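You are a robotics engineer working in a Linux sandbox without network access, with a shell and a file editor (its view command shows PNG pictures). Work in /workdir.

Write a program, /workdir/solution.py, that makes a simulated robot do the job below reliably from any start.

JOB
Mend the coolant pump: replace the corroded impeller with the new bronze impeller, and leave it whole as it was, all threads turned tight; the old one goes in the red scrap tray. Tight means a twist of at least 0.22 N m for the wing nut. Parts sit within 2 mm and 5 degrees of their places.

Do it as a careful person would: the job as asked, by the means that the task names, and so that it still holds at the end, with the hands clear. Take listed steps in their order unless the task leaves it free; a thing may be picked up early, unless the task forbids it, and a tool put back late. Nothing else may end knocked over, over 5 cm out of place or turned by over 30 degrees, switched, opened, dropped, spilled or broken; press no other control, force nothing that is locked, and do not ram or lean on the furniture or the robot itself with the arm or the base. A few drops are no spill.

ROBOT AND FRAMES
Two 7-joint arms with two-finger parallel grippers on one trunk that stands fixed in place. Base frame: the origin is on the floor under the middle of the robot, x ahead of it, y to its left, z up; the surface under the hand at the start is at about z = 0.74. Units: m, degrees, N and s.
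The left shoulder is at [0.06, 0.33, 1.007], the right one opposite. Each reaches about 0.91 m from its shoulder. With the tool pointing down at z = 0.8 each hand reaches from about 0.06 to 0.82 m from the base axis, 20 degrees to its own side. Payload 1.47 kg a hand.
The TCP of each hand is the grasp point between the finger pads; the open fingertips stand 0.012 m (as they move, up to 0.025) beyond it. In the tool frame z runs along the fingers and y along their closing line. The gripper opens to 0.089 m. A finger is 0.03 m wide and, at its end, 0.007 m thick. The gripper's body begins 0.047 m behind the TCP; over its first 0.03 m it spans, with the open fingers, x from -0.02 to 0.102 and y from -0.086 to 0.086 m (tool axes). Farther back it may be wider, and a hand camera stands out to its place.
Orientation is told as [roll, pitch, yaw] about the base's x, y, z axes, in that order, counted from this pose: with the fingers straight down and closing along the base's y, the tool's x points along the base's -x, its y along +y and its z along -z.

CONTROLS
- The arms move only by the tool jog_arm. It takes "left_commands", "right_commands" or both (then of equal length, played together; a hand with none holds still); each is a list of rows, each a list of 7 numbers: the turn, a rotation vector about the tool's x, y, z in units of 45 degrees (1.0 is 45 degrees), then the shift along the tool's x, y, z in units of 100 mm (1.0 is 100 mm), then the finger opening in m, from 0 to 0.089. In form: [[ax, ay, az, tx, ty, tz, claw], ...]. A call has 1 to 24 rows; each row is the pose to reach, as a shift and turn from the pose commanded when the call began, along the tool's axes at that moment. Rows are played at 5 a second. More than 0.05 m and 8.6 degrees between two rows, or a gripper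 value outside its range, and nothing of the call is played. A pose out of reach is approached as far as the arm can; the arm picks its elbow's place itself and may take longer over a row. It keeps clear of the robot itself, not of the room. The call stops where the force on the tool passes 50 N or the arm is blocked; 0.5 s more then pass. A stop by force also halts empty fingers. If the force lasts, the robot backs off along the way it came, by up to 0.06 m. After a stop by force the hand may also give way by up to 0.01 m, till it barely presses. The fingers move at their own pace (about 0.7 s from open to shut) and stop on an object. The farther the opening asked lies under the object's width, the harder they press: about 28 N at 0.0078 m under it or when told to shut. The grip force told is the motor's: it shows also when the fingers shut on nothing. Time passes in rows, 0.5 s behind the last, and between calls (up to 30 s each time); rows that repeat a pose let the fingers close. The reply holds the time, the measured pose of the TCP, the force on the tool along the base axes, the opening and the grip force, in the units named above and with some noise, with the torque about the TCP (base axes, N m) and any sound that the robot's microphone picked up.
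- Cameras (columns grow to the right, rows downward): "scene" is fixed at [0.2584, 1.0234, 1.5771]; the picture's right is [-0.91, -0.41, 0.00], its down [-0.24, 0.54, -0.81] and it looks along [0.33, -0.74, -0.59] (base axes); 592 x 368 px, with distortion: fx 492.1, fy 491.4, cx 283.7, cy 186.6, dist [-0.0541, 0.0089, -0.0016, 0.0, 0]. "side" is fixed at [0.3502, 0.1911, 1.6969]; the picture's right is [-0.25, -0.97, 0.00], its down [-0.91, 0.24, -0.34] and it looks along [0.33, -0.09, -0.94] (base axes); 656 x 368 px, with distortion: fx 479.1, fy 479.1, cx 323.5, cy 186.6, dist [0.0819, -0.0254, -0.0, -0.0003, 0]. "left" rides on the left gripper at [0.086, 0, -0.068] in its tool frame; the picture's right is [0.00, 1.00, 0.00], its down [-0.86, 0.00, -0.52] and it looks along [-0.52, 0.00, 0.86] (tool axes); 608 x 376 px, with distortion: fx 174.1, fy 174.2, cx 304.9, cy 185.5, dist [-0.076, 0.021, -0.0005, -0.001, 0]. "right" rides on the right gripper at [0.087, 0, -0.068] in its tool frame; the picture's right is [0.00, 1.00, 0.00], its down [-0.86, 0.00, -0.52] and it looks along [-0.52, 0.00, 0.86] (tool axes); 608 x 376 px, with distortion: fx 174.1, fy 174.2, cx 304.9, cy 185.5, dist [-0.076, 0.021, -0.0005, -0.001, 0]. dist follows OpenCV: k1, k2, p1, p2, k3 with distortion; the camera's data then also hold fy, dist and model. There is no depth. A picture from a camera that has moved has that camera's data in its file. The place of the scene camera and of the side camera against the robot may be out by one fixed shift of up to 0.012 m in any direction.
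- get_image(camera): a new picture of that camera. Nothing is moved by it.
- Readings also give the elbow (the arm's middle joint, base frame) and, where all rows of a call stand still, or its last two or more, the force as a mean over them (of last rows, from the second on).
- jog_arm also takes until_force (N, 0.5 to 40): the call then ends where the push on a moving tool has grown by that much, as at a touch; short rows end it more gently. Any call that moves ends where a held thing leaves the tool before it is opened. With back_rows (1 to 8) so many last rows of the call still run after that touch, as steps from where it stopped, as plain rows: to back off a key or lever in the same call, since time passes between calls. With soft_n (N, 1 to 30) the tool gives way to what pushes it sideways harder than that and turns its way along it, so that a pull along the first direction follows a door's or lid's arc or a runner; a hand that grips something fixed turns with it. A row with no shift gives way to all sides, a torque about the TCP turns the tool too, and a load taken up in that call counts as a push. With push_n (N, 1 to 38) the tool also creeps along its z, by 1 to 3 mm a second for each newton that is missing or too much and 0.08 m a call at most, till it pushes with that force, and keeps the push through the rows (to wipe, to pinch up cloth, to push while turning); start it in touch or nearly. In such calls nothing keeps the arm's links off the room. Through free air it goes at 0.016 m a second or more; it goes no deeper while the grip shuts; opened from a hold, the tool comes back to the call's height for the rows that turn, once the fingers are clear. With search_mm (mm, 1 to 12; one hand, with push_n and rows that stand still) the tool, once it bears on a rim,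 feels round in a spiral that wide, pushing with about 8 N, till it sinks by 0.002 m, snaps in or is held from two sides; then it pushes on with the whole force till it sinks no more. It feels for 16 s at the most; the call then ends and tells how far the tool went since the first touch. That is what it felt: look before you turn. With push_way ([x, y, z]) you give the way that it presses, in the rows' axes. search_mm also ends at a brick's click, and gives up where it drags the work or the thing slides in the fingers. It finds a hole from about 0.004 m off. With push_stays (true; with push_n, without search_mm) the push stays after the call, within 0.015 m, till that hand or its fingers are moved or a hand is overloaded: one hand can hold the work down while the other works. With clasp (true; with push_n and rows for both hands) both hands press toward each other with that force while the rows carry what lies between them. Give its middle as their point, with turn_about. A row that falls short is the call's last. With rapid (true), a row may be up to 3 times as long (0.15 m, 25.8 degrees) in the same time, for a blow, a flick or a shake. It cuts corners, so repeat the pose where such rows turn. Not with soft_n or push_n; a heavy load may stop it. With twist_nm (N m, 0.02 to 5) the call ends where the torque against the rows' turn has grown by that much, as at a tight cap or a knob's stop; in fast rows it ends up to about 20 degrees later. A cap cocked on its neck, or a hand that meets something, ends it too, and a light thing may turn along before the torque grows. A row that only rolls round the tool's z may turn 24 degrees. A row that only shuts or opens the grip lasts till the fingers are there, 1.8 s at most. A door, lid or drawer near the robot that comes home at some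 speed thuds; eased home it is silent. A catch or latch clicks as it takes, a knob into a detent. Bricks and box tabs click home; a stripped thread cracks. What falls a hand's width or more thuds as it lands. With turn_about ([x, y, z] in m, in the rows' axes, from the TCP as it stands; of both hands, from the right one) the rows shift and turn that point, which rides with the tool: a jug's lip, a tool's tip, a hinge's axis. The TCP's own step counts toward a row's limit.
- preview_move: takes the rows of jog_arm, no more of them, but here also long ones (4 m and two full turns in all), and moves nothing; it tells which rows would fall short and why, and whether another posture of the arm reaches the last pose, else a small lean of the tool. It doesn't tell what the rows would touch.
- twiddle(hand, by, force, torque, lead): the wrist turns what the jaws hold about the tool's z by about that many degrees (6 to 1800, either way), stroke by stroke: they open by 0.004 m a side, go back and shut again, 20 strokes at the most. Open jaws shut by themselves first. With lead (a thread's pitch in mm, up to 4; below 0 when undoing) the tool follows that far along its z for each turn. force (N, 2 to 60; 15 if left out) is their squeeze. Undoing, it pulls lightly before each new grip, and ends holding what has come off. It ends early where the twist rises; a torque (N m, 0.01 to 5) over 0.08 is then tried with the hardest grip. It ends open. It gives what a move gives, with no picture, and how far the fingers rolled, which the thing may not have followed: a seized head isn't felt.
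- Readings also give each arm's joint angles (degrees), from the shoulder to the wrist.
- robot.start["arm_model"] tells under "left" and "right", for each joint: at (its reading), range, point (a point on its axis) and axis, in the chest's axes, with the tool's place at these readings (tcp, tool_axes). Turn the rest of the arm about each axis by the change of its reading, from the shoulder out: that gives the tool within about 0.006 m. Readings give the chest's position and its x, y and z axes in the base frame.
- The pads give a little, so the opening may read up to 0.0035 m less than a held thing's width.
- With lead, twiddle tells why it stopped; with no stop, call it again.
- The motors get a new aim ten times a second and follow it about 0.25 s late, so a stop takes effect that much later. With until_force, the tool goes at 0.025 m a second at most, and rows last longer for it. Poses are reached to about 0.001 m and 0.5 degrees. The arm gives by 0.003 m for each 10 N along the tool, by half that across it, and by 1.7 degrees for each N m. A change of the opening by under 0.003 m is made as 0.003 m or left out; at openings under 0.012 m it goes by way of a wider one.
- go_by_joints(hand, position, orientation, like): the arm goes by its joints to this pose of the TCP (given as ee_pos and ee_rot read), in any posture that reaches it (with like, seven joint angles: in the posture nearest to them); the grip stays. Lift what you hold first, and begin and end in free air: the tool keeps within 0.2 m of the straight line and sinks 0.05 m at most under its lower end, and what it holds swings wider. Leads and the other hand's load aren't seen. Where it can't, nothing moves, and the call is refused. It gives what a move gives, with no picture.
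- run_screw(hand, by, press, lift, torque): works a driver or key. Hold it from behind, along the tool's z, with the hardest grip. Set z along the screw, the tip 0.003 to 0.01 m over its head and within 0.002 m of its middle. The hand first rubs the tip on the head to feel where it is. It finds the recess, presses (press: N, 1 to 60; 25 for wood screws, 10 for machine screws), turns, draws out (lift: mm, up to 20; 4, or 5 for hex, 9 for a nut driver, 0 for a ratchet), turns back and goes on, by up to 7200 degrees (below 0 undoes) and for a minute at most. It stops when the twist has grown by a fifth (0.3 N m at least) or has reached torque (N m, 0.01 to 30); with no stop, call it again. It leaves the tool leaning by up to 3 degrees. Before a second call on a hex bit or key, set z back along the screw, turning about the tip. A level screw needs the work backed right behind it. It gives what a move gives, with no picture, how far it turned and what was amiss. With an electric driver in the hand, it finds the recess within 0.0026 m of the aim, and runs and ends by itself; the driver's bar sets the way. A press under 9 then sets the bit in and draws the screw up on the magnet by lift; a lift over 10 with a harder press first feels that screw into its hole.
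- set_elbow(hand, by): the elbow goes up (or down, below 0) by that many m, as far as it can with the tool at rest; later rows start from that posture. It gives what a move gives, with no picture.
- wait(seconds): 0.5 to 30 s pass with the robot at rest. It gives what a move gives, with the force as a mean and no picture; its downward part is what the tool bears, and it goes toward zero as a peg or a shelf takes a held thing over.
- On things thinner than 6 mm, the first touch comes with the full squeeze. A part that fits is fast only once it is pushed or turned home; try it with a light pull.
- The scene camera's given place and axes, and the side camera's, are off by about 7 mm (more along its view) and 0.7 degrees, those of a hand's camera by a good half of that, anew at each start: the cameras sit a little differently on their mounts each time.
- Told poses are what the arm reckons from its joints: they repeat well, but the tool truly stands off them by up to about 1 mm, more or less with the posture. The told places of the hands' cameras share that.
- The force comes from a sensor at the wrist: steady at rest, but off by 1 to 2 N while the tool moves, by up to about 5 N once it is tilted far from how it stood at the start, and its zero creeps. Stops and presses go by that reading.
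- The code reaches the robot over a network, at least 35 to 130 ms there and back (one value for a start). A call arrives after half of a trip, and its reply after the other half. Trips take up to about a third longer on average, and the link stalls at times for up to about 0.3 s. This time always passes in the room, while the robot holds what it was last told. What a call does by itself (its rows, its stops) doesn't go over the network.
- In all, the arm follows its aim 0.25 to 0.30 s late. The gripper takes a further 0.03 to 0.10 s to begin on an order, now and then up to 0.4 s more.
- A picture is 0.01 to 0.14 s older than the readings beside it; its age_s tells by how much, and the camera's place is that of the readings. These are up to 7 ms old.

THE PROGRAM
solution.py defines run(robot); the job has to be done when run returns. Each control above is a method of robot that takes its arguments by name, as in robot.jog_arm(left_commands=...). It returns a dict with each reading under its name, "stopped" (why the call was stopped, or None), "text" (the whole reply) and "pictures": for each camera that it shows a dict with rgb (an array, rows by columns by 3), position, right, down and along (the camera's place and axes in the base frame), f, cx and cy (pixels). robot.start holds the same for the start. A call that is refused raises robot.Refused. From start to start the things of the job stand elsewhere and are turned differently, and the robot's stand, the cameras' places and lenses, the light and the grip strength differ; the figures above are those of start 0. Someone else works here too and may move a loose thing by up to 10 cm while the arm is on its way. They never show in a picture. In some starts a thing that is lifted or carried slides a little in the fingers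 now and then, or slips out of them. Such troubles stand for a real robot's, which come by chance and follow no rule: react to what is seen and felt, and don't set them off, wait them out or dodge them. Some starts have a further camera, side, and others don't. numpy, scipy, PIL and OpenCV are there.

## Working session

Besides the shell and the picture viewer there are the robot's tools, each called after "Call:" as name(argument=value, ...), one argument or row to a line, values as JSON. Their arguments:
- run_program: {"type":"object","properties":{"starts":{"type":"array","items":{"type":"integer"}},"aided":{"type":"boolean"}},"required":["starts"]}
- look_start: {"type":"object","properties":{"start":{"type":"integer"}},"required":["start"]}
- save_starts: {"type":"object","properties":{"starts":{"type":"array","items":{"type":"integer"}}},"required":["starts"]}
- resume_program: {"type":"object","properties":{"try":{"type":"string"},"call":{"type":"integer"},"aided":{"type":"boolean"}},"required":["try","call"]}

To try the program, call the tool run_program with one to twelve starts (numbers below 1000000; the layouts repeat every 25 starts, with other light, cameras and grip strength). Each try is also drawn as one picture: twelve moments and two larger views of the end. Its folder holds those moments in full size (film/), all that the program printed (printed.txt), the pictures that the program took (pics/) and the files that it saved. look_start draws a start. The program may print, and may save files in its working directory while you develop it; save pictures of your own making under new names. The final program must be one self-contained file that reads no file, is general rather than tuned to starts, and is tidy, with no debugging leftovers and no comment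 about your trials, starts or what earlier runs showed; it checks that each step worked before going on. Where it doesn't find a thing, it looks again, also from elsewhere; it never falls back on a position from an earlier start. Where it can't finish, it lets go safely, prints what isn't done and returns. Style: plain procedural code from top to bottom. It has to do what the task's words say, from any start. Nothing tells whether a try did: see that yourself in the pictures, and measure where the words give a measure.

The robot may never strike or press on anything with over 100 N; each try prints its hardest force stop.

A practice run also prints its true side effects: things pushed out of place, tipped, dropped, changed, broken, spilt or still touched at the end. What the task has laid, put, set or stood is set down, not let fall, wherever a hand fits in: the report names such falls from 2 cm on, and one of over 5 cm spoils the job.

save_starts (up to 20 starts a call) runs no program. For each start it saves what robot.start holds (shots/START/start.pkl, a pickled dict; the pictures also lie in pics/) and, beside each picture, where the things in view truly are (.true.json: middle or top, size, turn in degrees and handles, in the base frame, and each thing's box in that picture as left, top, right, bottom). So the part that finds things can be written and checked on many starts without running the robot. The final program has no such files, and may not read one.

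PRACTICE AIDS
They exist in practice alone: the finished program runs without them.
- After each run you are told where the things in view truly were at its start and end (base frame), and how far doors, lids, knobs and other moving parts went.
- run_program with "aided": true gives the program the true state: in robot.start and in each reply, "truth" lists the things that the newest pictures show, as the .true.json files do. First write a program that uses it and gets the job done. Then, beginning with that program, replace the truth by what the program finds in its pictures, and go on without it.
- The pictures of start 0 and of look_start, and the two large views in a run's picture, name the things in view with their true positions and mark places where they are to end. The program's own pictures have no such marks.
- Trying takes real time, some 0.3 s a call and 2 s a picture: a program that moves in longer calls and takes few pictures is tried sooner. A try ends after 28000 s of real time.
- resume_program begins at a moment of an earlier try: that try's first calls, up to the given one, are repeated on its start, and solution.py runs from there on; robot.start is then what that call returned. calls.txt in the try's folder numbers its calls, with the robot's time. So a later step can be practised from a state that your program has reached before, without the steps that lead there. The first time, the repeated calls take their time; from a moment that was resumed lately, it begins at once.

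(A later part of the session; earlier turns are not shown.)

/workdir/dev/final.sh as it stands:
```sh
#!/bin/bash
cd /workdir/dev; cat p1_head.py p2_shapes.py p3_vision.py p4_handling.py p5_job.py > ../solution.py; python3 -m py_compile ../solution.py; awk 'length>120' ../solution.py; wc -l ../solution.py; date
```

```bash
cd /workdir/dev; ./final.sh; cmp ../solution.py bak9/solution.py && echo same; wc -l ../solution.py; grep -n "def spin" -A60 ../solution.py
```

```text
1277 ../solution.py
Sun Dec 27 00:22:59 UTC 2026
same
1277 ../solution.py
1034:def spin(hand, nut, angle, twist):
1035-    """Turn a straddled nut (anticlockwise above 0) in strokes, and let go. Tells whether the twist stopped it."""
1036-    way, goal, free = int(np.sign(angle)), nut["pose"][3] + angle, True
1037-    while free and way * (goal - nut["pose"][3]) > 3:
1038-        start, limit = stroke_start(hand, nut, way)
1039-        by = way * min(way * (goal - nut["pose"][3]), way * (limit - start) - WING_LAG, 180)
1040-        begin, end = fork_pose(hand, nut, start), fork_pose(hand, nut, start + by + way * WING_LAG)
1041-        steps = [(aim[hand], NUT["opening"])] + line(aim[hand], begin, NUT["opening"], 0.04, 23.0)
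1042-        steps += [(begin, FORK)] + line(begin, end, FORK, 0.04, 23.0)
1043-        free = follow(hand, steps, rapid=True, twist_nm=twist)
1044-        turned = way * (aim[hand][3] - start) - WING_LAG + (0 if free else OVERRUN)
1045-        nut["pose"][3] += way * np.clip(turned, 0, 180) * (grip[hand] == FORK)
1046-    move(hand, aim[hand] - [0, 0, 0, way * 15, 0, 0])
1047-    set_fingers(hand, NUT["opening"])
1048-    return not free
1049-
1050-
1051-def remove_nut(number):
1052-    nut = parts[number]
1053-    if not nut["loose"]:
1054-        hand = use(state["main"])
1055-        if nut["doubtful"] and not seen_on_seat(look_closely(hand, nut), hand, nut):
1056-            nut["fallen"] = hand
1057-            raise Mishap("a wing nut is not on its stud")
1058-        left = (seat_of(hand, nut)[2] - nut["pose"][2]) / THREAD if nut["doubtful"] else 1
1059-        half_turns = np.clip(round(left * HALF_TURNS), 1, HALF_TURNS) + 1
1060-        nut["doubtful"] = True
1061-        straddle(hand, nut, 1)
1062-        lined_up = (bearing(hand, nut["pose"]) + SIDE[hand] * 40 - nut["pose"][3]) % 180
1063-        if spin(hand, nut, 180 * (half_turns - (lined_up > 120)) + lined_up, 1.2):
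1064-            raise Mishap("a wing nut turns too hard")
1065-        nut["pose"][2] = seat_of(hand, nut)[2]
1066-    park(number)
1067-
1068-
1069-def park(name):
1070-    part = parts[name]
1071-    hand, spot = pick_up(part, free_spot(part, state["main"]), 10)
1072-    travel(hand, tool_for(part, raised(spot, HOVER)), part=part)
1073-    check_grip(hand, part)
1074-    set_down(hand, part, spot)
1075-
1076-
1077-def refit_nut(number):
1078-    """Spin a nut down to just above the cover, which would tip if one nut bore on it alone."""
1079-    nut = parts[number]
1080-    if not nut["loose"]:
1081-        remove_nut(number)
1082-    hand, seat = pick_up(nut, stud_pose(state["main"], nut, NUT["seat"]), 10)
1083-    if not holds_hub(hand):
1084-        raise Mishap("a wing nut sits askew in the fingers")
1085-    seat[:3] = seat_of(hand, nut)[:3]
1086-    push_home(hand, nut, seat)
1087-    nut["pose"], nut["loose"] = pose_of(*seat[:3], nut["pose"][3]), False
1088-    hand, top = use(state["main"]), nut["pose"][3]
1089-    straddle(hand, nut, -1)
1090-    spin(hand, nut, 55 - 180 * HALF_TURNS, 0.3)
1091-    if top - nut["pose"][3] < 180 * (HALF_TURNS - 2):
1092-        raise Mishap("a wing nut binds on its thread")
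1093-    nut["pose"][2], nut["doubtful"] = pump[hand][2] + NUT_SEAT, False
1094-
```

Call:
run_program(
  starts=[198,199,200,201,202,203,204,205,206,207,208,209],
)

```text
start 198: the program ran to its end; ended at 934 s after 457 calls; force stops 0; side effects: none; picture: runs/048_start198/film.png
truly, at the start (base frame, m): bronze impeller middle [0.508, 0.198, 0.754], turned -121.0 degrees; pump cover middle [0.621, 0.08, 0.824], turned -90.0 degrees; wing nut middle [0.676, 0.08, 0.822], turned -90.0 degrees; wing nut middle [0.577, 0.137, 0.822], turned -90.0 degrees; wing nut middle [0.577, 0.023, 0.822], turned -90.0 degrees; corroded impeller middle [0.61, 0.08, 0.797], turned -90.0 degrees; scrap top [0.696, -0.2, 0.744], turned -71.0 degrees; red scrap tray middle [0.696, -0.2, 0.755], turned -71.0 degrees
truly, at the end (base frame, m): bronze impeller middle [0.61, 0.08, 0.797], turned -30.0 degrees; pump cover middle [0.622, 0.08, 0.824], turned -90.0 degrees; wing nut middle [0.676, 0.08, 0.822], turned 148.0 degrees; wing nut middle [0.577, 0.137, 0.822], turned 87.0 degrees; wing nut middle [0.577, 0.023, 0.822], turned 172.0 degrees; corroded impeller middle [0.696, -0.2, 0.758], turned -91.0 degrees; scrap top [0.696, -0.2, 0.744], turned -71.0 degrees
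The pump is mended.

start 199: the program ran to its end; ended at 939 s after 482 calls; force stops 0; side effects: none; picture: runs/048_start199/film.png
truly, at the start (base frame, m): bronze impeller middle [0.672, 0.3, 0.754], turned 103.0 degrees; pump cover middle [0.621, 0.08, 0.824], turned -90.0 degrees; wing nut middle [0.676, 0.08, 0.822], turned -90.0 degrees; wing nut middle [0.577, 0.137, 0.822], turned -90.0 degrees; wing nut middle [0.577, 0.023, 0.822], turned -90.0 degrees; corroded impeller middle [0.61, 0.08, 0.797], turned -90.0 degrees; scrap top [0.531, -0.19, 0.744], turned -53.0 degrees; red scrap tray middle [0.531, -0.19, 0.755], turned -53.0 degrees
truly, at the end (base frame, m): bronze impeller middle [0.61, 0.08, 0.797], turned 90.0 degrees; pump cover middle [0.621, 0.08, 0.824], turned -90.0 degrees; wing nut middle [0.676, 0.08, 0.822], turned 151.0 degrees; wing nut middle [0.577, 0.137, 0.822], turned 81.0 degrees; wing nut middle [0.577, 0.023, 0.822], turned 176.0 degrees; corroded impeller middle [0.531, -0.189, 0.758], turned -133.0 degrees; scrap top [0.531, -0.19, 0.744], turned -53.0 degrees; red scrap tray middle [0.531, -0.19, 0.755], turned -53.0 degrees
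the wing nut slipped out of the fingers; trying again
The pump is mended.

start 200: the program ran to its end; ended at 905 s after 457 calls; force stops 0; side effects: none; picture: runs/048_start200/film.png
truly, at the start (base frame, m): bronze impeller middle [0.712, 0.372, 0.754], turned -107.0 degrees; pump cover middle [0.671, 0.13, 0.824], turned -90.0 degrees; wing nut middle [0.726, 0.13, 0.822], turned -90.0 degrees; wing nut middle [0.627, 0.187, 0.822], turned -90.0 degrees; wing nut middle [0.627, 0.073, 0.822], turned -90.0 degrees; corroded impeller middle [0.66, 0.13, 0.797], turned -90.0 degrees; scrap top [0.677, -0.083, 0.744], turned -102.0 degrees
truly, at the end (base frame, m): bronze impeller middle [0.66, 0.13, 0.797], turned -150.0 degrees; pump cover middle [0.672, 0.13, 0.824], turned -90.0 degrees; wing nut middle [0.726, 0.13, 0.822], turned 160.0 degrees; wing nut middle [0.627, 0.187, 0.822], turned 88.0 degrees; wing nut middle [0.627, 0.073, 0.822], turned 175.0 degrees; corroded impeller middle [0.685, -0.086, 0.758], turned -112.0 degrees; scrap top [0.677, -0.083, 0.744], turned -102.0 degrees
The pump is mended.

start 201: the program ran to its end; ended at 910 s after 451 calls; force stops 0; side effects: none; picture: runs/048_start201/film.png
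truly, at the start (base frame, m): bronze impeller middle [0.637, 0.302, 0.754], turned -11.0 degrees; pump cover middle [0.671, 0.13, 0.824], turned -90.0 degrees; wing nut middle [0.726, 0.13, 0.822], turned -90.0 degrees; wing nut middle [0.627, 0.187, 0.822], turned -90.0 degrees; wing nut middle [0.627, 0.073, 0.822], turned -90.0 degrees; corroded impeller middle [0.66, 0.13, 0.797], turned -90.0 degrees; scrap top [0.589, -0.033, 0.744], turned -83.0 degrees; red scrap tray middle [0.589, -0.033, 0.755], turned -83.0 degrees
truly, at the end (base frame, m): bronze impeller middle [0.66, 0.13, 0.797], turned -30.0 degrees; pump cover middle [0.672, 0.13, 0.824], turned -90.0 degrees; wing nut middle [0.726, 0.13, 0.822], turned 159.0 degrees; wing nut middle [0.627, 0.187, 0.822], turned 80.0 degrees; wing nut middle [0.627, 0.073, 0.822], turned 174.0 degrees; corroded impeller middle [0.594, -0.032, 0.758], turned -113.0 degrees; scrap top [0.589, -0.033, 0.744], turned -83.0 degrees
The pump is mended.

start 202: the program ran to its end; ended at 1019 s after 504 calls; force stops 0; side effects: none; picture: runs/048_start202/film.png
truly, at the start (base frame, m): bronze impeller middle [0.612, 0.16, 0.754], turned -44.0 degrees; pump cover middle [0.622, -0.02, 0.824], turned -90.0 degrees; wing nut middle [0.676, -0.02, 0.822], turned -90.0 degrees; wing nut middle [0.577, 0.037, 0.822], turned -90.0 degrees; wing nut middle [0.577, -0.077, 0.822], turned -90.0 degrees; corroded impeller middle [0.61, -0.02, 0.797], turned -90.0 degrees; scrap top [0.71, -0.244, 0.744], turned -96.0 degrees; red scrap tray middle [0.71, -0.244, 0.755], turned -96.0 degrees
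truly, at the end (base frame, m): bronze impeller middle [0.61, -0.02, 0.797], turned -30.0 degrees; pump cover middle [0.622, -0.019, 0.824], turned -90.0 degrees; wing nut middle [0.676, -0.02, 0.822], turned -49.0 degrees; wing nut middle [0.577, 0.037, 0.822], turned 117.0 degrees; wing nut middle [0.577, -0.077, 0.822], turned -143.0 degrees; corroded impeller middle [0.71, -0.244, 0.758], turned -98.0 degrees; scrap top [0.71, -0.244, 0.744], turned -96.0 degrees
the wing nut slipped out of the fingers; trying again
the wing nut slipped out of the fingers; trying again
The pump is mended.

start 203: the program ran to its end; ended at 927 s after 454 calls; force stops 0; side effects: none; picture: runs/048_start203/film.png
truly, at the start (base frame, m): bronze impeller middle [0.527, 0.133, 0.754], turned -95.0 degrees; pump cover middle [0.672, -0.07, 0.824], turned -90.0 degrees; wing nut middle [0.726, -0.07, 0.822], turned -90.0 degrees; wing nut middle [0.627, -0.013, 0.822], turned -90.0 degrees; wing nut middle [0.627, -0.127, 0.822], turned -90.0 degrees; corroded impeller middle [0.66, -0.07, 0.797], turned -90.0 degrees; scrap top [0.688, -0.251, 0.744], turned -95.0 degrees; red scrap tray middle [0.688, -0.251, 0.755], turned -95.0 degrees
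truly, at the end (base frame, m): bronze impeller middle [0.66, -0.069, 0.797], turned -149.0 degrees; pump cover middle [0.672, -0.069, 0.824], turned -90.0 degrees; wing nut middle [0.726, -0.07, 0.822], turned -15.0 degrees; wing nut middle [0.627, -0.013, 0.822], turned 111.0 degrees; wing nut middle [0.627, -0.127, 0.822], turned -155.0 degrees; corroded impeller middle [0.691, -0.252, 0.758], turned -95.0 degrees; scrap top [0.688, -0.251, 0.744], turned -95.0 degrees
The pump is mended.

start 204: the program ran to its end; ended at 967 s after 482 calls; force stops 0; side effects: none; picture: runs/048_start204/film.png
truly, at the start (base frame, m): bronze impeller middle [0.737, -0.015, 0.754], turned -109.0 degrees; pump cover middle [0.622, -0.07, 0.824], turned -90.0 degrees; wing nut middle [0.676, -0.07, 0.822], turned -90.0 degrees; wing nut middle [0.577, -0.013, 0.822], turned -90.0 degrees; wing nut middle [0.577, -0.127, 0.822], turned -90.0 degrees; corroded impeller middle [0.61, -0.07, 0.797], turned -90.0 degrees; scrap top [0.638, -0.288, 0.744], turned -114.0 degrees; red scrap tray middle [0.638, -0.288, 0.755], turned -114.0 degrees
truly, at the end (base frame, m): bronze impeller middle [0.61, -0.07, 0.797], turned 30.0 degrees; pump cover middle [0.622, -0.069, 0.824], turned -90.0 degrees; wing nut middle [0.676, -0.07, 0.822], turned 132.0 degrees; wing nut middle [0.577, -0.013, 0.822], turned 111.0 degrees; wing nut middle [0.577, -0.127, 0.822], turned -147.0 degrees; corroded impeller middle [0.641, -0.289, 0.758], turned -94.0 degrees; scrap top [0.638, -0.288, 0.744], turned -114.0 degrees
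the wing nut slipped out of the fingers; trying again
The pump is mended.

start 205: the program ran to its end; ended at 943 s after 457 calls; force stops 0; side effects: none; picture: runs/048_start205/film.png
truly, at the start (base frame, m): bronze impeller middle [0.706, 0.14, 0.754], turned -150.0 degrees; pump cover middle [0.672, -0.02, 0.824], turned -90.0 degrees; wing nut middle [0.726, -0.02, 0.822], turned -90.0 degrees; wing nut middle [0.627, 0.037, 0.822], turned -90.0 degrees; wing nut middle [0.627, -0.077, 0.822], turned -90.0 degrees; corroded impeller middle [0.66, -0.02, 0.797], turned -90.0 degrees; scrap top [0.681, -0.258, 0.744], turned -78.0 degrees; red scrap tray middle [0.681, -0.258, 0.755], turned -78.0 degrees
truly, at the end (base frame, m): bronze impeller middle [0.66, -0.019, 0.797], turned -150.0 degrees; pump cover middle [0.672, -0.02, 0.824], turned -90.0 degrees; wing nut middle [0.726, -0.02, 0.822], turned 176.0 degrees; wing nut middle [0.627, 0.037, 0.822], turned 113.0 degrees; wing nut middle [0.627, -0.077, 0.822], turned -144.0 degrees; corroded impeller middle [0.681, -0.258, 0.758], turned -98.0 degrees; scrap top [0.681, -0.258, 0.744], turned -78.0 degrees
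The pump is mended.

start 206: the program ran to its end; ended at 945 s after 469 calls; force stops 0; side effects: none; picture: runs/048_start206/film.png
truly, at the start (base frame, m): bronze impeller middle [0.725, -0.04, 0.754], turned -110.0 degrees; pump cover middle [0.622, -0.02, 0.824], turned -90.0 degrees; wing nut middle [0.676, -0.02, 0.822], turned -90.0 degrees; wing nut middle [0.577, 0.037, 0.822], turned -90.0 degrees; wing nut middle [0.577, -0.077, 0.822], turned -90.0 degrees; corroded impeller middle [0.61, -0.02, 0.797], turned -90.0 degrees; scrap top [0.612, -0.251, 0.744], turned -101.0 degrees; red scrap tray middle [0.612, -0.251, 0.755], turned -101.0 degrees
truly, at the end (base frame, m): bronze impeller middle [0.61, -0.02, 0.797], turned 29.0 degrees; pump cover middle [0.622, -0.02, 0.824], turned -90.0 degrees; wing nut middle [0.676, -0.02, 0.822], turned 134.0 degrees; wing nut middle [0.577, 0.037, 0.822], turned 112.0 degrees; wing nut middle [0.577, -0.077, 0.822], turned -146.0 degrees; corroded impeller middle [0.615, -0.251, 0.758], turned -92.0 degrees; scrap top [0.612, -0.251, 0.744], turned -101.0 degrees; red scrap tray middle [0.612, -0.251, 0.755], turned -101.0 degrees
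The pump is mended.

start 207: the program ran to its end; ended at 916 s after 458 calls; force stops 0; side effects: none; picture: runs/048_start207/film.png
truly, at the start (base frame, m): bronze impeller middle [0.68, 0.21, 0.754], turned -72.0 degrees; pump cover middle [0.621, 0.08, 0.824], turned -90.0 degrees; wing nut middle [0.676, 0.08, 0.822], turned -90.0 degrees; wing nut middle [0.577, 0.137, 0.822], turned -90.0 degrees; wing nut middle [0.577, 0.023, 0.822], turned -90.0 degrees; corroded impeller middle [0.61, 0.08, 0.797], turned -90.0 degrees; scrap top [0.607, -0.238, 0.744], turned -67.0 degrees; red scrap tray middle [0.607, -0.238, 0.755], turned -67.0 degrees
truly, at the end (base frame, m): bronze impeller middle [0.61, 0.08, 0.797], turned -90.0 degrees; pump cover middle [0.622, 0.081, 0.824], turned -90.0 degrees; wing nut middle [0.676, 0.08, 0.822], turned 151.0 degrees; wing nut middle [0.577, 0.137, 0.822], turned 82.0 degrees; wing nut middle [0.577, 0.023, 0.822], turned 172.0 degrees; corroded impeller middle [0.606, -0.238, 0.758], turned -97.0 degrees; scrap top [0.607, -0.238, 0.744], turned -67.0 degrees; red scrap tray middle [0.607, -0.238, 0.755], turned -67.0 degrees
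The pump is mended.

start 208: the program ran to its end; ended at 938 s after 458 calls; force stops 0; side effects: none; picture: runs/048_start208/film.png
truly, at the start (base frame, m): bronze impeller middle [0.423, 0.23, 0.754], turned 29.0 degrees; pump cover middle [0.621, 0.08, 0.824], turned -90.0 degrees; wing nut middle [0.676, 0.08, 0.822], turned -90.0 degrees; wing nut middle [0.577, 0.137, 0.822], turned -90.0 degrees; wing nut middle [0.577, 0.023, 0.822], turned -90.0 degrees; corroded impeller middle [0.61, 0.08, 0.797], turned -90.0 degrees; scrap top [0.64, -0.2, 0.744], turned -81.0 degrees; red scrap tray middle [0.64, -0.2, 0.755], turned -81.0 degrees
truly, at the end (base frame, m): bronze impeller middle [0.61, 0.08, 0.797], turned 30.0 degrees; pump cover middle [0.622, 0.08, 0.824], turned -90.0 degrees; wing nut middle [0.676, 0.08, 0.822], turned 146.0 degrees; wing nut middle [0.577, 0.137, 0.822], turned 81.0 degrees; wing nut middle [0.577, 0.023, 0.822], turned 176.0 degrees; corroded impeller middle [0.64, -0.199, 0.758], turned -91.0 degrees; scrap top [0.64, -0.2, 0.744], turned -81.0 degrees
The pump is mended.

start 209: the program ran to its end; ended at 969 s after 492 calls; force stops 0; side effects: none; picture: runs/048_start209/film.png
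truly, at the start (base frame, m): bronze impeller middle [0.59, 0.204, 0.754], turned -75.0 degrees; pump cover middle [0.621, 0.03, 0.824], turned -90.0 degrees; wing nut middle [0.676, 0.03, 0.822], turned -90.0 degrees; wing nut middle [0.577, 0.087, 0.822], turned -90.0 degrees; wing nut middle [0.577, -0.027, 0.822], turned -90.0 degrees; corroded impeller middle [0.61, 0.03, 0.797], turned -90.0 degrees; scrap top [0.651, -0.287, 0.744], turned -79.0 degrees
truly, at the end (base frame, m): bronze impeller middle [0.61, 0.03, 0.797], turned -89.0 degrees; pump cover middle [0.622, 0.031, 0.824], turned -90.0 degrees; wing nut middle [0.676, 0.03, 0.822], turned 150.0 degrees; wing nut middle [0.577, 0.087, 0.822], turned 71.0 degrees; wing nut middle [0.577, -0.027, 0.822], turned -6.0 degrees; corroded impeller middle [0.651, -0.287, 0.758], turned -89.0 degrees; scrap top [0.651, -0.287, 0.744], turned -79.0 degrees
a wing nut sits askew in the fingers; trying again
The pump is mended.
```

```bash
cd /workdir; sed -n 1,430p solution.py
```

```text
"""Replace the impeller of the coolant pump.

Things are found by fitting their outlines to the pictures of the hand cameras, and heights are confirmed by touch.
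Each step of the job (see run) checks its outcome, and is begun again if it went wrong.

A pose is [x, y, z, yaw, lean about x, lean about y] in the base frame (m, degrees). For a part it tells
the middle of its foot, for a hand the point between its closed fingertips.
"""
import cv2
import numpy as np
from scipy.spatial.transform import Rotation

# ------------------------------------------------------------------------------------------------ robot

SIDE = {"left": 1, "right": -1}
DOWN = np.diag([-1.0, 1.0, -1.0])
TIP = 0.025                     # closed fingertips beyond the TCP
ROLL_RANGE = (30.0, 320.0)      # usable turn of the wrist, counted from "camera toward the shoulder"
LONGEST_STRETCH = 0.638         # shoulder to wrist, a little short of the straight arm
ROUGH_TABLE = 0.74              # height of the bench, until it has been measured

state = {}                      # the robot, its last reply, what is held, and what is known of the bench
aim = {}                        # by hand: the commanded pose
grip = {}                       # by hand: the commanded opening
mount = {}                      # by hand: the shift and turn of its camera against the told place


class Mishap(Exception):
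    """One attempt at a step went wrong; it can be tried again."""


class Trouble(Exception):
    """A step of the job cannot be done."""


def pose_of(x, y, z, yaw=0.0, lean=(0.0, 0.0)):
    return np.array([x, y, z, yaw, *lean], float)


def raised(pose, by):
    return pose + [0, 0, by, 0, 0, 0]


def at_height(pose, z):
    return raised(pose, z - pose[2])


def rotation(pose):
    lean = Rotation.from_rotvec([pose[4], pose[5], 0], degrees=True)
    return (lean * Rotation.from_euler("z", pose[3], degrees=True)).as_matrix()


def nearest_angle(angle, near, period=360.0):
    return angle + period * np.round((near - angle) / period)


def pose_from(position, axes, near_yaw):
    hinge = np.cross([0, 0, 1], axes[:, 2])
    sine = max(np.linalg.norm(hinge), 1e-12)
    lean = hinge / sine * np.degrees(np.arctan2(sine, axes[2, 2]))
    flat = Rotation.from_rotvec(-lean, degrees=True).as_matrix() @ axes
    return pose_of(*position, nearest_angle(np.degrees(np.arctan2(flat[1, 0], flat[0, 0])), near_yaw), lean[:2])


def carried(pose, start, end):
    """Where pose goes when the frame that it is fixed to goes from start to end."""
    turn = rotation(end) @ rotation(start).T
    return pose_from(end[:3] + turn @ (pose[:3] - start[:3]), turn @ rotation(pose), pose[3] + end[3] - start[3])


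def mounted(local, pose):
    return carried(local, np.zeros(6), pose)


def placed(points, pose):
    return points @ rotation(pose).T + pose[:3]


def apart(a, b):
    return float(np.hypot(a[0] - b[0], a[1] - b[1]))


def tilt(pose):
    return float(np.hypot(pose[4], pose[5]))


def shoulder(hand):
    return np.array([0.06, 0.33 * SIDE[hand], 1.007])


def hand_on_side(place):
    return "left" if place[1] > 0 else "right"


def bearing(hand, place):
    return np.degrees(np.arctan2(place[1] - shoulder(hand)[1], place[0] - shoulder(hand)[0]))


def tool_frame(pose):
    axes = rotation(pose) @ DOWN
    return pose[:3] - TIP * axes[:, 2], axes


def stretch(hand, pose):
    tcp, axes = tool_frame(pose)
    arm = tcp - 0.247 * axes[:, 2] - shoulder(hand)
    along = arm @ axes[:, 2]
    return np.hypot(along, np.sqrt(arm @ arm - along ** 2) - 0.076)


def leant(hand, pose, by):
    """The pose with its fingers leant away from the shoulder."""
    angle = np.radians(bearing(hand, pose))
    return pose + [0, 0, 0, 0, by * np.sin(angle), -by * np.cos(angle)]


def within_reach(hand, pose):
    for lean in np.arange(0, 30, 0.5):
        if stretch(hand, leant(hand, pose, lean)) <= LONGEST_STRETCH:
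            break
    return leant(hand, pose, lean)


def stance(hand, place, height, roll):
    return within_reach(hand, pose_of(*place[:2], height, bearing(hand, place) + SIDE[hand] * roll))


def roll_of(hand, pose):
    return SIDE[hand] * (pose[3] - bearing(hand, pose))


def reading(hand, name):
    return state["reply"][f"{hand}_{name}"]


def measured(hand):
    axes = Rotation.from_euler("xyz", reading(hand, "ee_rot"), degrees=True).as_matrix()
    tip = np.array(reading(hand, "ee_pos")) - TIP * axes[:, 2]
    return pose_from(tip, axes, bearing(hand, tip) + SIDE[hand] * (reading(hand, "joint angles")[6] + 180))


def follow(hand, way, **options):
    """Play (pose, opening) steps. Tells whether the hand went all the way."""
    for first in range(0, len(way), 24):
        steps = way[first:first + 24]
        origin, axes = tool_frame(aim[hand])
        rows = []
        for pose, opening in steps:
            tcp, to_axes = tool_frame(pose)
            turn = Rotation.from_matrix(axes.T @ to_axes).as_rotvec(degrees=True) / 45
            rows.append([float(v) for v in (*turn, *(axes.T @ (tcp - origin) * 10), opening)])
        reply = state["reply"] = state["robot"].jog_arm(**{hand + "_commands": rows}, **options)
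        aim[hand], grip[hand] = steps[-1][0].copy(), steps[-1][1]
        if reply["stopped"] or "push_n" in options or "out of reach" in reply["text"]:
            aim[hand] = measured(hand)
            state["stopped"].add(hand)
            return False
    return True


def line(start, end, opening, step, turn):
    count = int(max(1, np.ceil(np.linalg.norm(end[:3] - start[:3]) / step - 1e-6),
                    np.ceil(np.linalg.norm(end[3:] - start[3:]) / turn - 1e-6)))
    return [(start + (end - start) * k / count, opening) for k in range(1, count + 1)]


def move(hand, pose, opening=None, step=0.04, turn=8.0, hold=0, **options):
    way = line(aim[hand], pose, grip[hand] if opening is None else opening, step, turn)
    if turn > 8:
        options["rapid"] = True
    return follow(hand, way + way[-1:] * hold, **options)


def set_fingers(hand, opening):
    follow(hand, [(aim[hand], opening)])
    return reading(hand, "opening")


def lower(hand, by, force=3.0, step=0.001):
    """Go straight down. Tells whether something was touched on the way."""
    return not move(hand, raised(aim[hand], -by), step=step, until_force=force)


def go_by_joints(hand, pose, like):
    """Go to a pose in the posture nearest to those joint angles."""
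    tcp, axes = tool_frame(pose)
    angles = Rotation.from_matrix(axes @ DOWN).as_euler("xyz", degrees=True)
    try:
        state["reply"] = state["robot"].go_by_joints(
            hand=hand, position=tcp.tolist(), orientation=angles.tolist(), like=list(like))
        aim[hand] = pose.copy()
        state["stopped"].discard(hand)
    except state["robot"].Refused:
        aim[hand] = measured(hand)


def settle(hand):
    """In free air: give the arm its aim afresh, as a stop leaves the commanded pose slightly off, and let it rest."""
    if hand in state["stopped"]:
        go_by_joints(hand, aim[hand], reading(hand, "joint angles"))
    move(hand, aim[hand])


def wrist_flipped(hand):
    """Whether the wrist has swung through its straight position, from where it cannot turn as planned."""
    return reading(hand, "joint angles")[5] < 0


# ----------------------------------------------------------------------------------------------- shapes
# An edge point is [x, y, z, outward normal (3), colour weights (3), wall]. The weighted colour is higher
# on the inner side. With a wall below it (wall > 0) an edge only counts where that wall faces away from
# the camera, at the foot of a wall (wall < 0) only where it faces the camera.
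# A solid is an upright cylinder (x, y, radius, bottom, top). Beside its edges and solids, a shape tells:
#   period: the turn after which it looks the same     paint, level: its colour, and the height where that shows
#   rise: how unsure its height is                     least: the share of its edges that must be seen
#   width: what the fingers read when they hold it     opening, grip_height: how the fingers go for it
#   seat: the height of its foot in the pump           entry: how far it slides down its shaft or studs
#   other_hand: what speaks against taking it with the hand that is farther from the pump

LIGHT, GREEN, RED, TEAL, WARM = (1 / 3, 1 / 3, 1 / 3), (0, 1, 0), (1, -1, 0), (-1, 1, 0), (1, 0, -1)
STUDS = [(0.066 * np.cos(a), 0.066 * np.sin(a)) for a in np.radians([0, 120, 240])]
IMPELLER_SEAT, SHAFT_TOP, COVER_SEAT, NUT_SEAT, STUD_TOP, TUBE_TOP = 0.043, 0.071, 0.064, 0.072, 0.085, 0.104
PLATE_TOP, TRAY_FLOOR, TRAY_RIM = 0.008, 0.004, 0.030
THREAD, HALF_TURNS = 0.0075, 12         # how far a wing nut rises and turns before it is loose


def edge_points(points, z, normals, colour, wall):
    return np.array([[*p, z, *n, 0, *colour, wall] for p, n in zip(points, normals)])


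def directions(count):
    angle = np.linspace(0, 2 * np.pi, count, endpoint=False)
    return np.stack([np.cos(angle), np.sin(angle)], 1)


def ring(x, y, z, radius, colour, count, hole=False, wall=0.0):
    normals = directions(count)
    return edge_points([x, y] + radius * normals, z, -normals if hole else normals, colour, wall)


def polygon(corners, z, colour, count, margin, hole=False, wall=0.0):
    points, normals = [], []
    for a, b in zip(np.array(corners), np.roll(corners, -1, 0)):
        points += [a + (b - a) * t for t in np.linspace(margin, 1 - margin, count)]
        normals += [np.array([b[1] - a[1], a[0] - b[0]]) / np.linalg.norm(b - a) * (-1 if hole else 1)] * count
    return edge_points(points, z, normals, colour, wall)


def box(x0, x1, y0, y1):
    return [(x0, y0), (x1, y0), (x1, y1), (x0, y1)]


def vane(turn):
    u = np.linspace(-0.85, 0.8, 10) + np.array([[0], [1e-3]])
    angle = np.radians(turn - 3.88 + 27.44 * u - 0.71 * u * u)
    middle, ahead = (0.027 + 0.012 * u)[..., None] * np.stack([np.cos(angle), np.sin(angle)], -1)
    normals = (ahead - middle)[:, ::-1] * [1, -1] / np.linalg.norm(ahead - middle, axis=1)[:, None]
    return np.vstack([edge_points(middle + s * 0.00117 * normals, 0.0145, s * normals, GREEN, 0) for s in (1, -1)])


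def cover_edges(z):
    return [ring(0, 0, z + 0.008, 0.0551, LIGHT, 90, wall=0.008), ring(0, 0, z + 0.04, 0.0161, LIGHT, 36, hole=True),
            *[ring(x, y, z + 0.008, 0.0122, LIGHT, 24, wall=0.008) for x, y in STUDS]]


def cover_solids(z):
    return [(0, 0, 0.023, z + 0.008, z + 0.04), (0, 0, 0.056, z, z + 0.0075),
            *[(x, y, 0.013, z, z + 0.0075) for x, y in STUDS]]


PLATE = [polygon(box(-0.075, 0.0747, -0.0848, 0.0848), 0.0075, TEAL, 14, 0.05, wall=0.008),
         polygon(box(-0.0725, -0.0596, -0.05, 0.05), 0.009, LIGHT, 12, 0.2)]
HOUSING = [(0, 0, 0.056, 0.03, 0.063), *[(x, y, 0.014, 0.04, 0.063) for x, y in STUDS]]
CLOSED_PUMP = dict(
    edges=np.vstack(PLATE + cover_edges(COVER_SEAT)), period=360, radius=0.11, paint="teal", level=0.01,
    solids=HOUSING + cover_solids(COVER_SEAT) + [(x, y, 0.009, NUT_SEAT, STUD_TOP) for x, y in STUDS])
TRAY = dict(
    edges=np.vstack([polygon(box(-0.07, 0.07, -0.07, 0.07), TRAY_RIM, RED, 14, 0.12, wall=0.03),
                     polygon(box(-0.07, 0.07, -0.07, 0.07), 0, RED, 14, 0.12, wall=-0.03)]),
    name="scrap tray", solids=[], period=90, radius=0.1, paint="red", level=0.015, rise=0.002, least=0.5)
NEW_IMPELLER = dict(
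    name="bronze impeller",
    edges=np.vstack([ring(0, 0, 0.0026, 0.0397, WARM, 70), *[vane(turn) for turn in range(0, 360, 60)],
                     ring(0, 0, 0.029, 0.0119, GREEN, 24),
                     polygon(0.0058 * directions(6), 0.029, LIGHT, 4, 0.25, hole=True)]),
    solids=[(0, 0, 0.013, 0.004, 0.028), (0, 0, 0.04, 0, 0.0026)], period=60, radius=0.04, disc=0.04, height=0.029,
    paint="bronze", level=0.01, width=(0.0205, 0.0275), opening=0.045, grip_height=0.016,
    seat=IMPELLER_SEAT, entry=SHAFT_TOP - IMPELLER_SEAT, rise=0.001, least=0.5, other_hand=3)
OLD_IMPELLER = dict(NEW_IMPELLER, name="corroded impeller", paint="brown", rise=0.004)
COVER = dict(
    name="cover",
    edges=np.vstack(cover_edges(0) + [ring(x, y, 0.008, 0.005, LIGHT, 16, hole=True, wall=0.008) for x, y in STUDS]),
    solids=cover_solids(0), period=120, radius=0.078, disc=0.055, height=0.04,
    paint="light", level=0.008, width=(0.0405, 0.0475), opening=0.068, grip_height=0.016,
    seat=COVER_SEAT, entry=STUD_TOP - COVER_SEAT, rise=0.001, least=0.5, other_hand=10)
NUT = dict(
    name="wing nut",
    edges=np.vstack([ring(0, 0, 0.00985, 0.0076, LIGHT, 20), ring(0, 0, 0.00985, 0.0045, LIGHT, 14, hole=True),
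                     polygon(box(0.0108, 0.0172, -0.0016, 0.0016), 0.0198, LIGHT, 3, 0.3),
                     polygon(box(-0.0172, -0.0108, -0.0016, 0.0016), 0.0198, LIGHT, 3, 0.3)]),
    solids=[], period=180, radius=0.02, height=0.02,
    paint="light", level=0.012, width=(0.002, 0.042), opening=0.046, grip_height=0.002,
    seat=NUT_SEAT + THREAD, entry=STUD_TOP - NUT_SEAT - THREAD, rise=0.0005, least=0.65, other_hand=15)


def lying_nut(edges, tip=(0, 62)):
    """A nut with its wing tips along y and its hub up or toward +x. It is gripped by these tips, right on the bench.

    Tipped over by tip (degrees about x and y), it comes to rest one step nearer to standing.
    """
    return dict(NUT, edges=np.vstack(edges), tip=tip, period=360, opening=0.054, grip_height=-0.003)


def wings(roll, pitch, height):
    corners = np.array([(11.2, 8.1), (7, 16.1), (0, 19.2), (-5.6, 16.8), (-4.6, 11.2), (2.5, 7.5)]) / 1000
    edges = np.vstack([polygon(wing, 0.0016, LIGHT, 4, 0.2) for wing in (corners, corners[::-1] * [1, -1])])
    edges[:, :3] = placed(edges[:, :3], pose_of(0, 0, height, 0, (roll, pitch)))
    return edges


UPTURNED_NUT = lying_nut(
    [ring(0, 0, 0.0198, 0.0078, LIGHT, 20), ring(0, 0, 0.0198, 0.0045, LIGHT, 14, hole=True),
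     *[edge_points([(0.0016 * side, y)], 0.021 - 0.525 * abs(y), [(side, 0)], LIGHT, 0)
       for side in (1, -1) for y in (-0.015, -0.013, -0.011, 0.011, 0.013, 0.015)]])
UPTURNED_IMPELLER = dict(
    OLD_IMPELLER, solids=[], level=0.029, width=(0.074, 0.084), opening=0.089, grip_height=0.007, least=0.7,
    edges=np.vstack([ring(0, 0, 0.029, 0.0397, WARM, 40),
                     polygon(0.0058 * directions(6), 0.029, LIGHT, 6, 0.2, hole=True)]))
FORMS = {NUT["name"]: [NUT, lying_nut([wings(17, 0, 0.008)]), lying_nut([wings(-17, 0, 0.008)]),
                       lying_nut([wings(0, -30, 0.0046)], (20, 35)), UPTURNED_NUT],
         OLD_IMPELLER["name"]: [OLD_IMPELLER, UPTURNED_IMPELLER]}


def forms_of(shape):
    """The ways in which a thing may lie, the upright one first."""
    return FORMS.get(shape["name"], [shape])


# ----------------------------------------------------------------------------------------------- vision


def view_from(camera, picture):
    view = dict(picture, camera=camera, image=picture["rgb"].astype(np.float32), position=np.array(picture["position"]),
                axes=Rotation.from_matrix(np.array([picture[k] for k in ("right", "down", "along")]).T).as_matrix())
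    if camera in SIDE:
        view.update(hand=measured(camera), opening=reading(camera, "opening"))
    return view


def look(camera):
    return view_from(camera, state["robot"].get_image(camera=camera)["pictures"][camera])


def camera_frame(view):
    offset = mount.get(view["camera"], np.zeros(6))
    return view["position"] + view["axes"] @ offset[:3], view["axes"] @ Rotation.from_rotvec(offset[3:]).as_matrix()


def project(view, points):
    position, axes = camera_frame(view)
    local = (points - position) @ axes
    depth = np.maximum(local[..., 2], 1e-3)
    x, y = local[..., 0] / depth, local[..., 1] / depth
    k1, k2, p1, p2, k3 = view.get("dist", np.zeros(5))
    r2 = x * x + y * y
    scale = 1 + r2 * (k1 + r2 * (k2 + r2 * k3))
    return np.stack([view["cx"] + view["f"] * (x * scale + 2 * p1 * x * y + p2 * (r2 + 2 * x * x)),
                     view["cy"] + view.get("fy", view["f"]) * (y * scale + p1 * (r2 + 2 * y * y) + 2 * p2 * x * y)], -1)


def sample(image, pixels, how=cv2.INTER_LINEAR):
    pixels = pixels.astype(np.float32)
    return cv2.remap(image, pixels[..., 0], pixels[..., 1], how, borderMode=cv2.BORDER_REPLICATE)


def in_sight(view, points, things=()):
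    """Which points lie in the picture and behind neither the gripper nor one of the (shape, pose) things."""
    eye = camera_frame(view)[0]
    pixels = project(view, points)
    seen = np.all((pixels > 6) & (pixels < np.array(view["image"].shape[1::-1]) - 7), -1)
    if "hand" in view:
        tcp, axes = tool_frame(view["hand"])
        source, target = (eye - tcp) @ axes, (points - tcp) @ axes
        for x in (0.018, 0, -0.018):
            t = (x - source[0]) / np.minimum(target[..., 0] - source[0], -1e-6)
            y = np.abs(source[1] + t * (target[..., 1] - source[1])) - view["opening"] / 2
            z = source[2] + t * (target[..., 2] - source[2])
            seen &= ~((t < 1) & ((z < -0.04) | (z < 0.028) & (y > -0.002) & (y < 0.021 - 0.4 * z)))
    for shape, pose in things:
        axes = rotation(pose)
        source, target = (eye - pose[:3]) @ axes, (points - pose[:3]) @ axes
        for x, y, radius, bottom, top in shape["solids"]:
            for z in np.linspace(bottom, top, 5):
                t = (z - target[..., 2]) / (source[2] - target[..., 2])
                cut = target[..., :2] + t[..., None] * (source[:2] - target[..., :2]) - [x, y]
                seen &= ~((z > target[..., 2] - 0.0005) & (top > target[..., 2] + 0.0005)
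                          & (np.linalg.norm(cut, axis=-1) < radius))
    return seen


def outline(view, shape, pose, others):
    """The visible edge points of a shape: their rows, places, pixels and outward directions in the picture."""
    edges, axes = shape["edges"], rotation(pose)
    points, normals = placed(edges[:, :3], pose), edges[:, 3:6] @ axes.T
    rays = camera_frame(view)[0] - points
    keep = edges[:, 9] * np.sum(normals * rays, 1) / np.abs(rays @ axes[:, 2]) < 0.0003
    keep &= in_sight(view, points, [(shape, pose), *others])
    points, normals = points[keep], normals[keep]
    pixels = project(view, points)
    along = project(view, points + 1e-4 * np.cross(axes[:, 2], normals)) - pixels
    across = along[:, ::-1] * [1, -1] / np.maximum(np.linalg.norm(along, axis=1), 1e-9)[:, None]
    across *= np.sign(np.sum(across * (project(view, points + 1e-4 * normals) - pixels), 1))[:, None]
    return edges[keep], points, pixels, across


def scan(views, shape, pose, span, yaws, others=()):
    """The pose on a grid round the given one at which the shape's edges show the most contrast."""
    steps = np.linspace(-span, span, 2 * int(np.ceil(span / min(0.003, shape["radius"] / 20))) + 1)
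    shifts = np.array([(x, y, 0) for x in steps for y in steps])
    images = [cv2.GaussianBlur(view["image"], (0, 0), 0.7) for view in views]
    best, best_score = pose, -np.inf
    for yaw in yaws:
        turned = pose + [0, 0, 0, yaw, 0, 0]
        total, count = np.zeros(len(shifts)), 10
        for view, image in zip(views, images):
            edges, points, _, across = outline(view, shape, turned, others)
            if len(edges):
                pixels = project(view, points + shifts[:, None])
                step = sample(image, pixels - 1.5 * across) - sample(image, pixels + 1.5 * across)
                total += np.tanh(np.einsum("snc,nc->sn", step, edges[:, 6:9]) / 20).sum(1)
```

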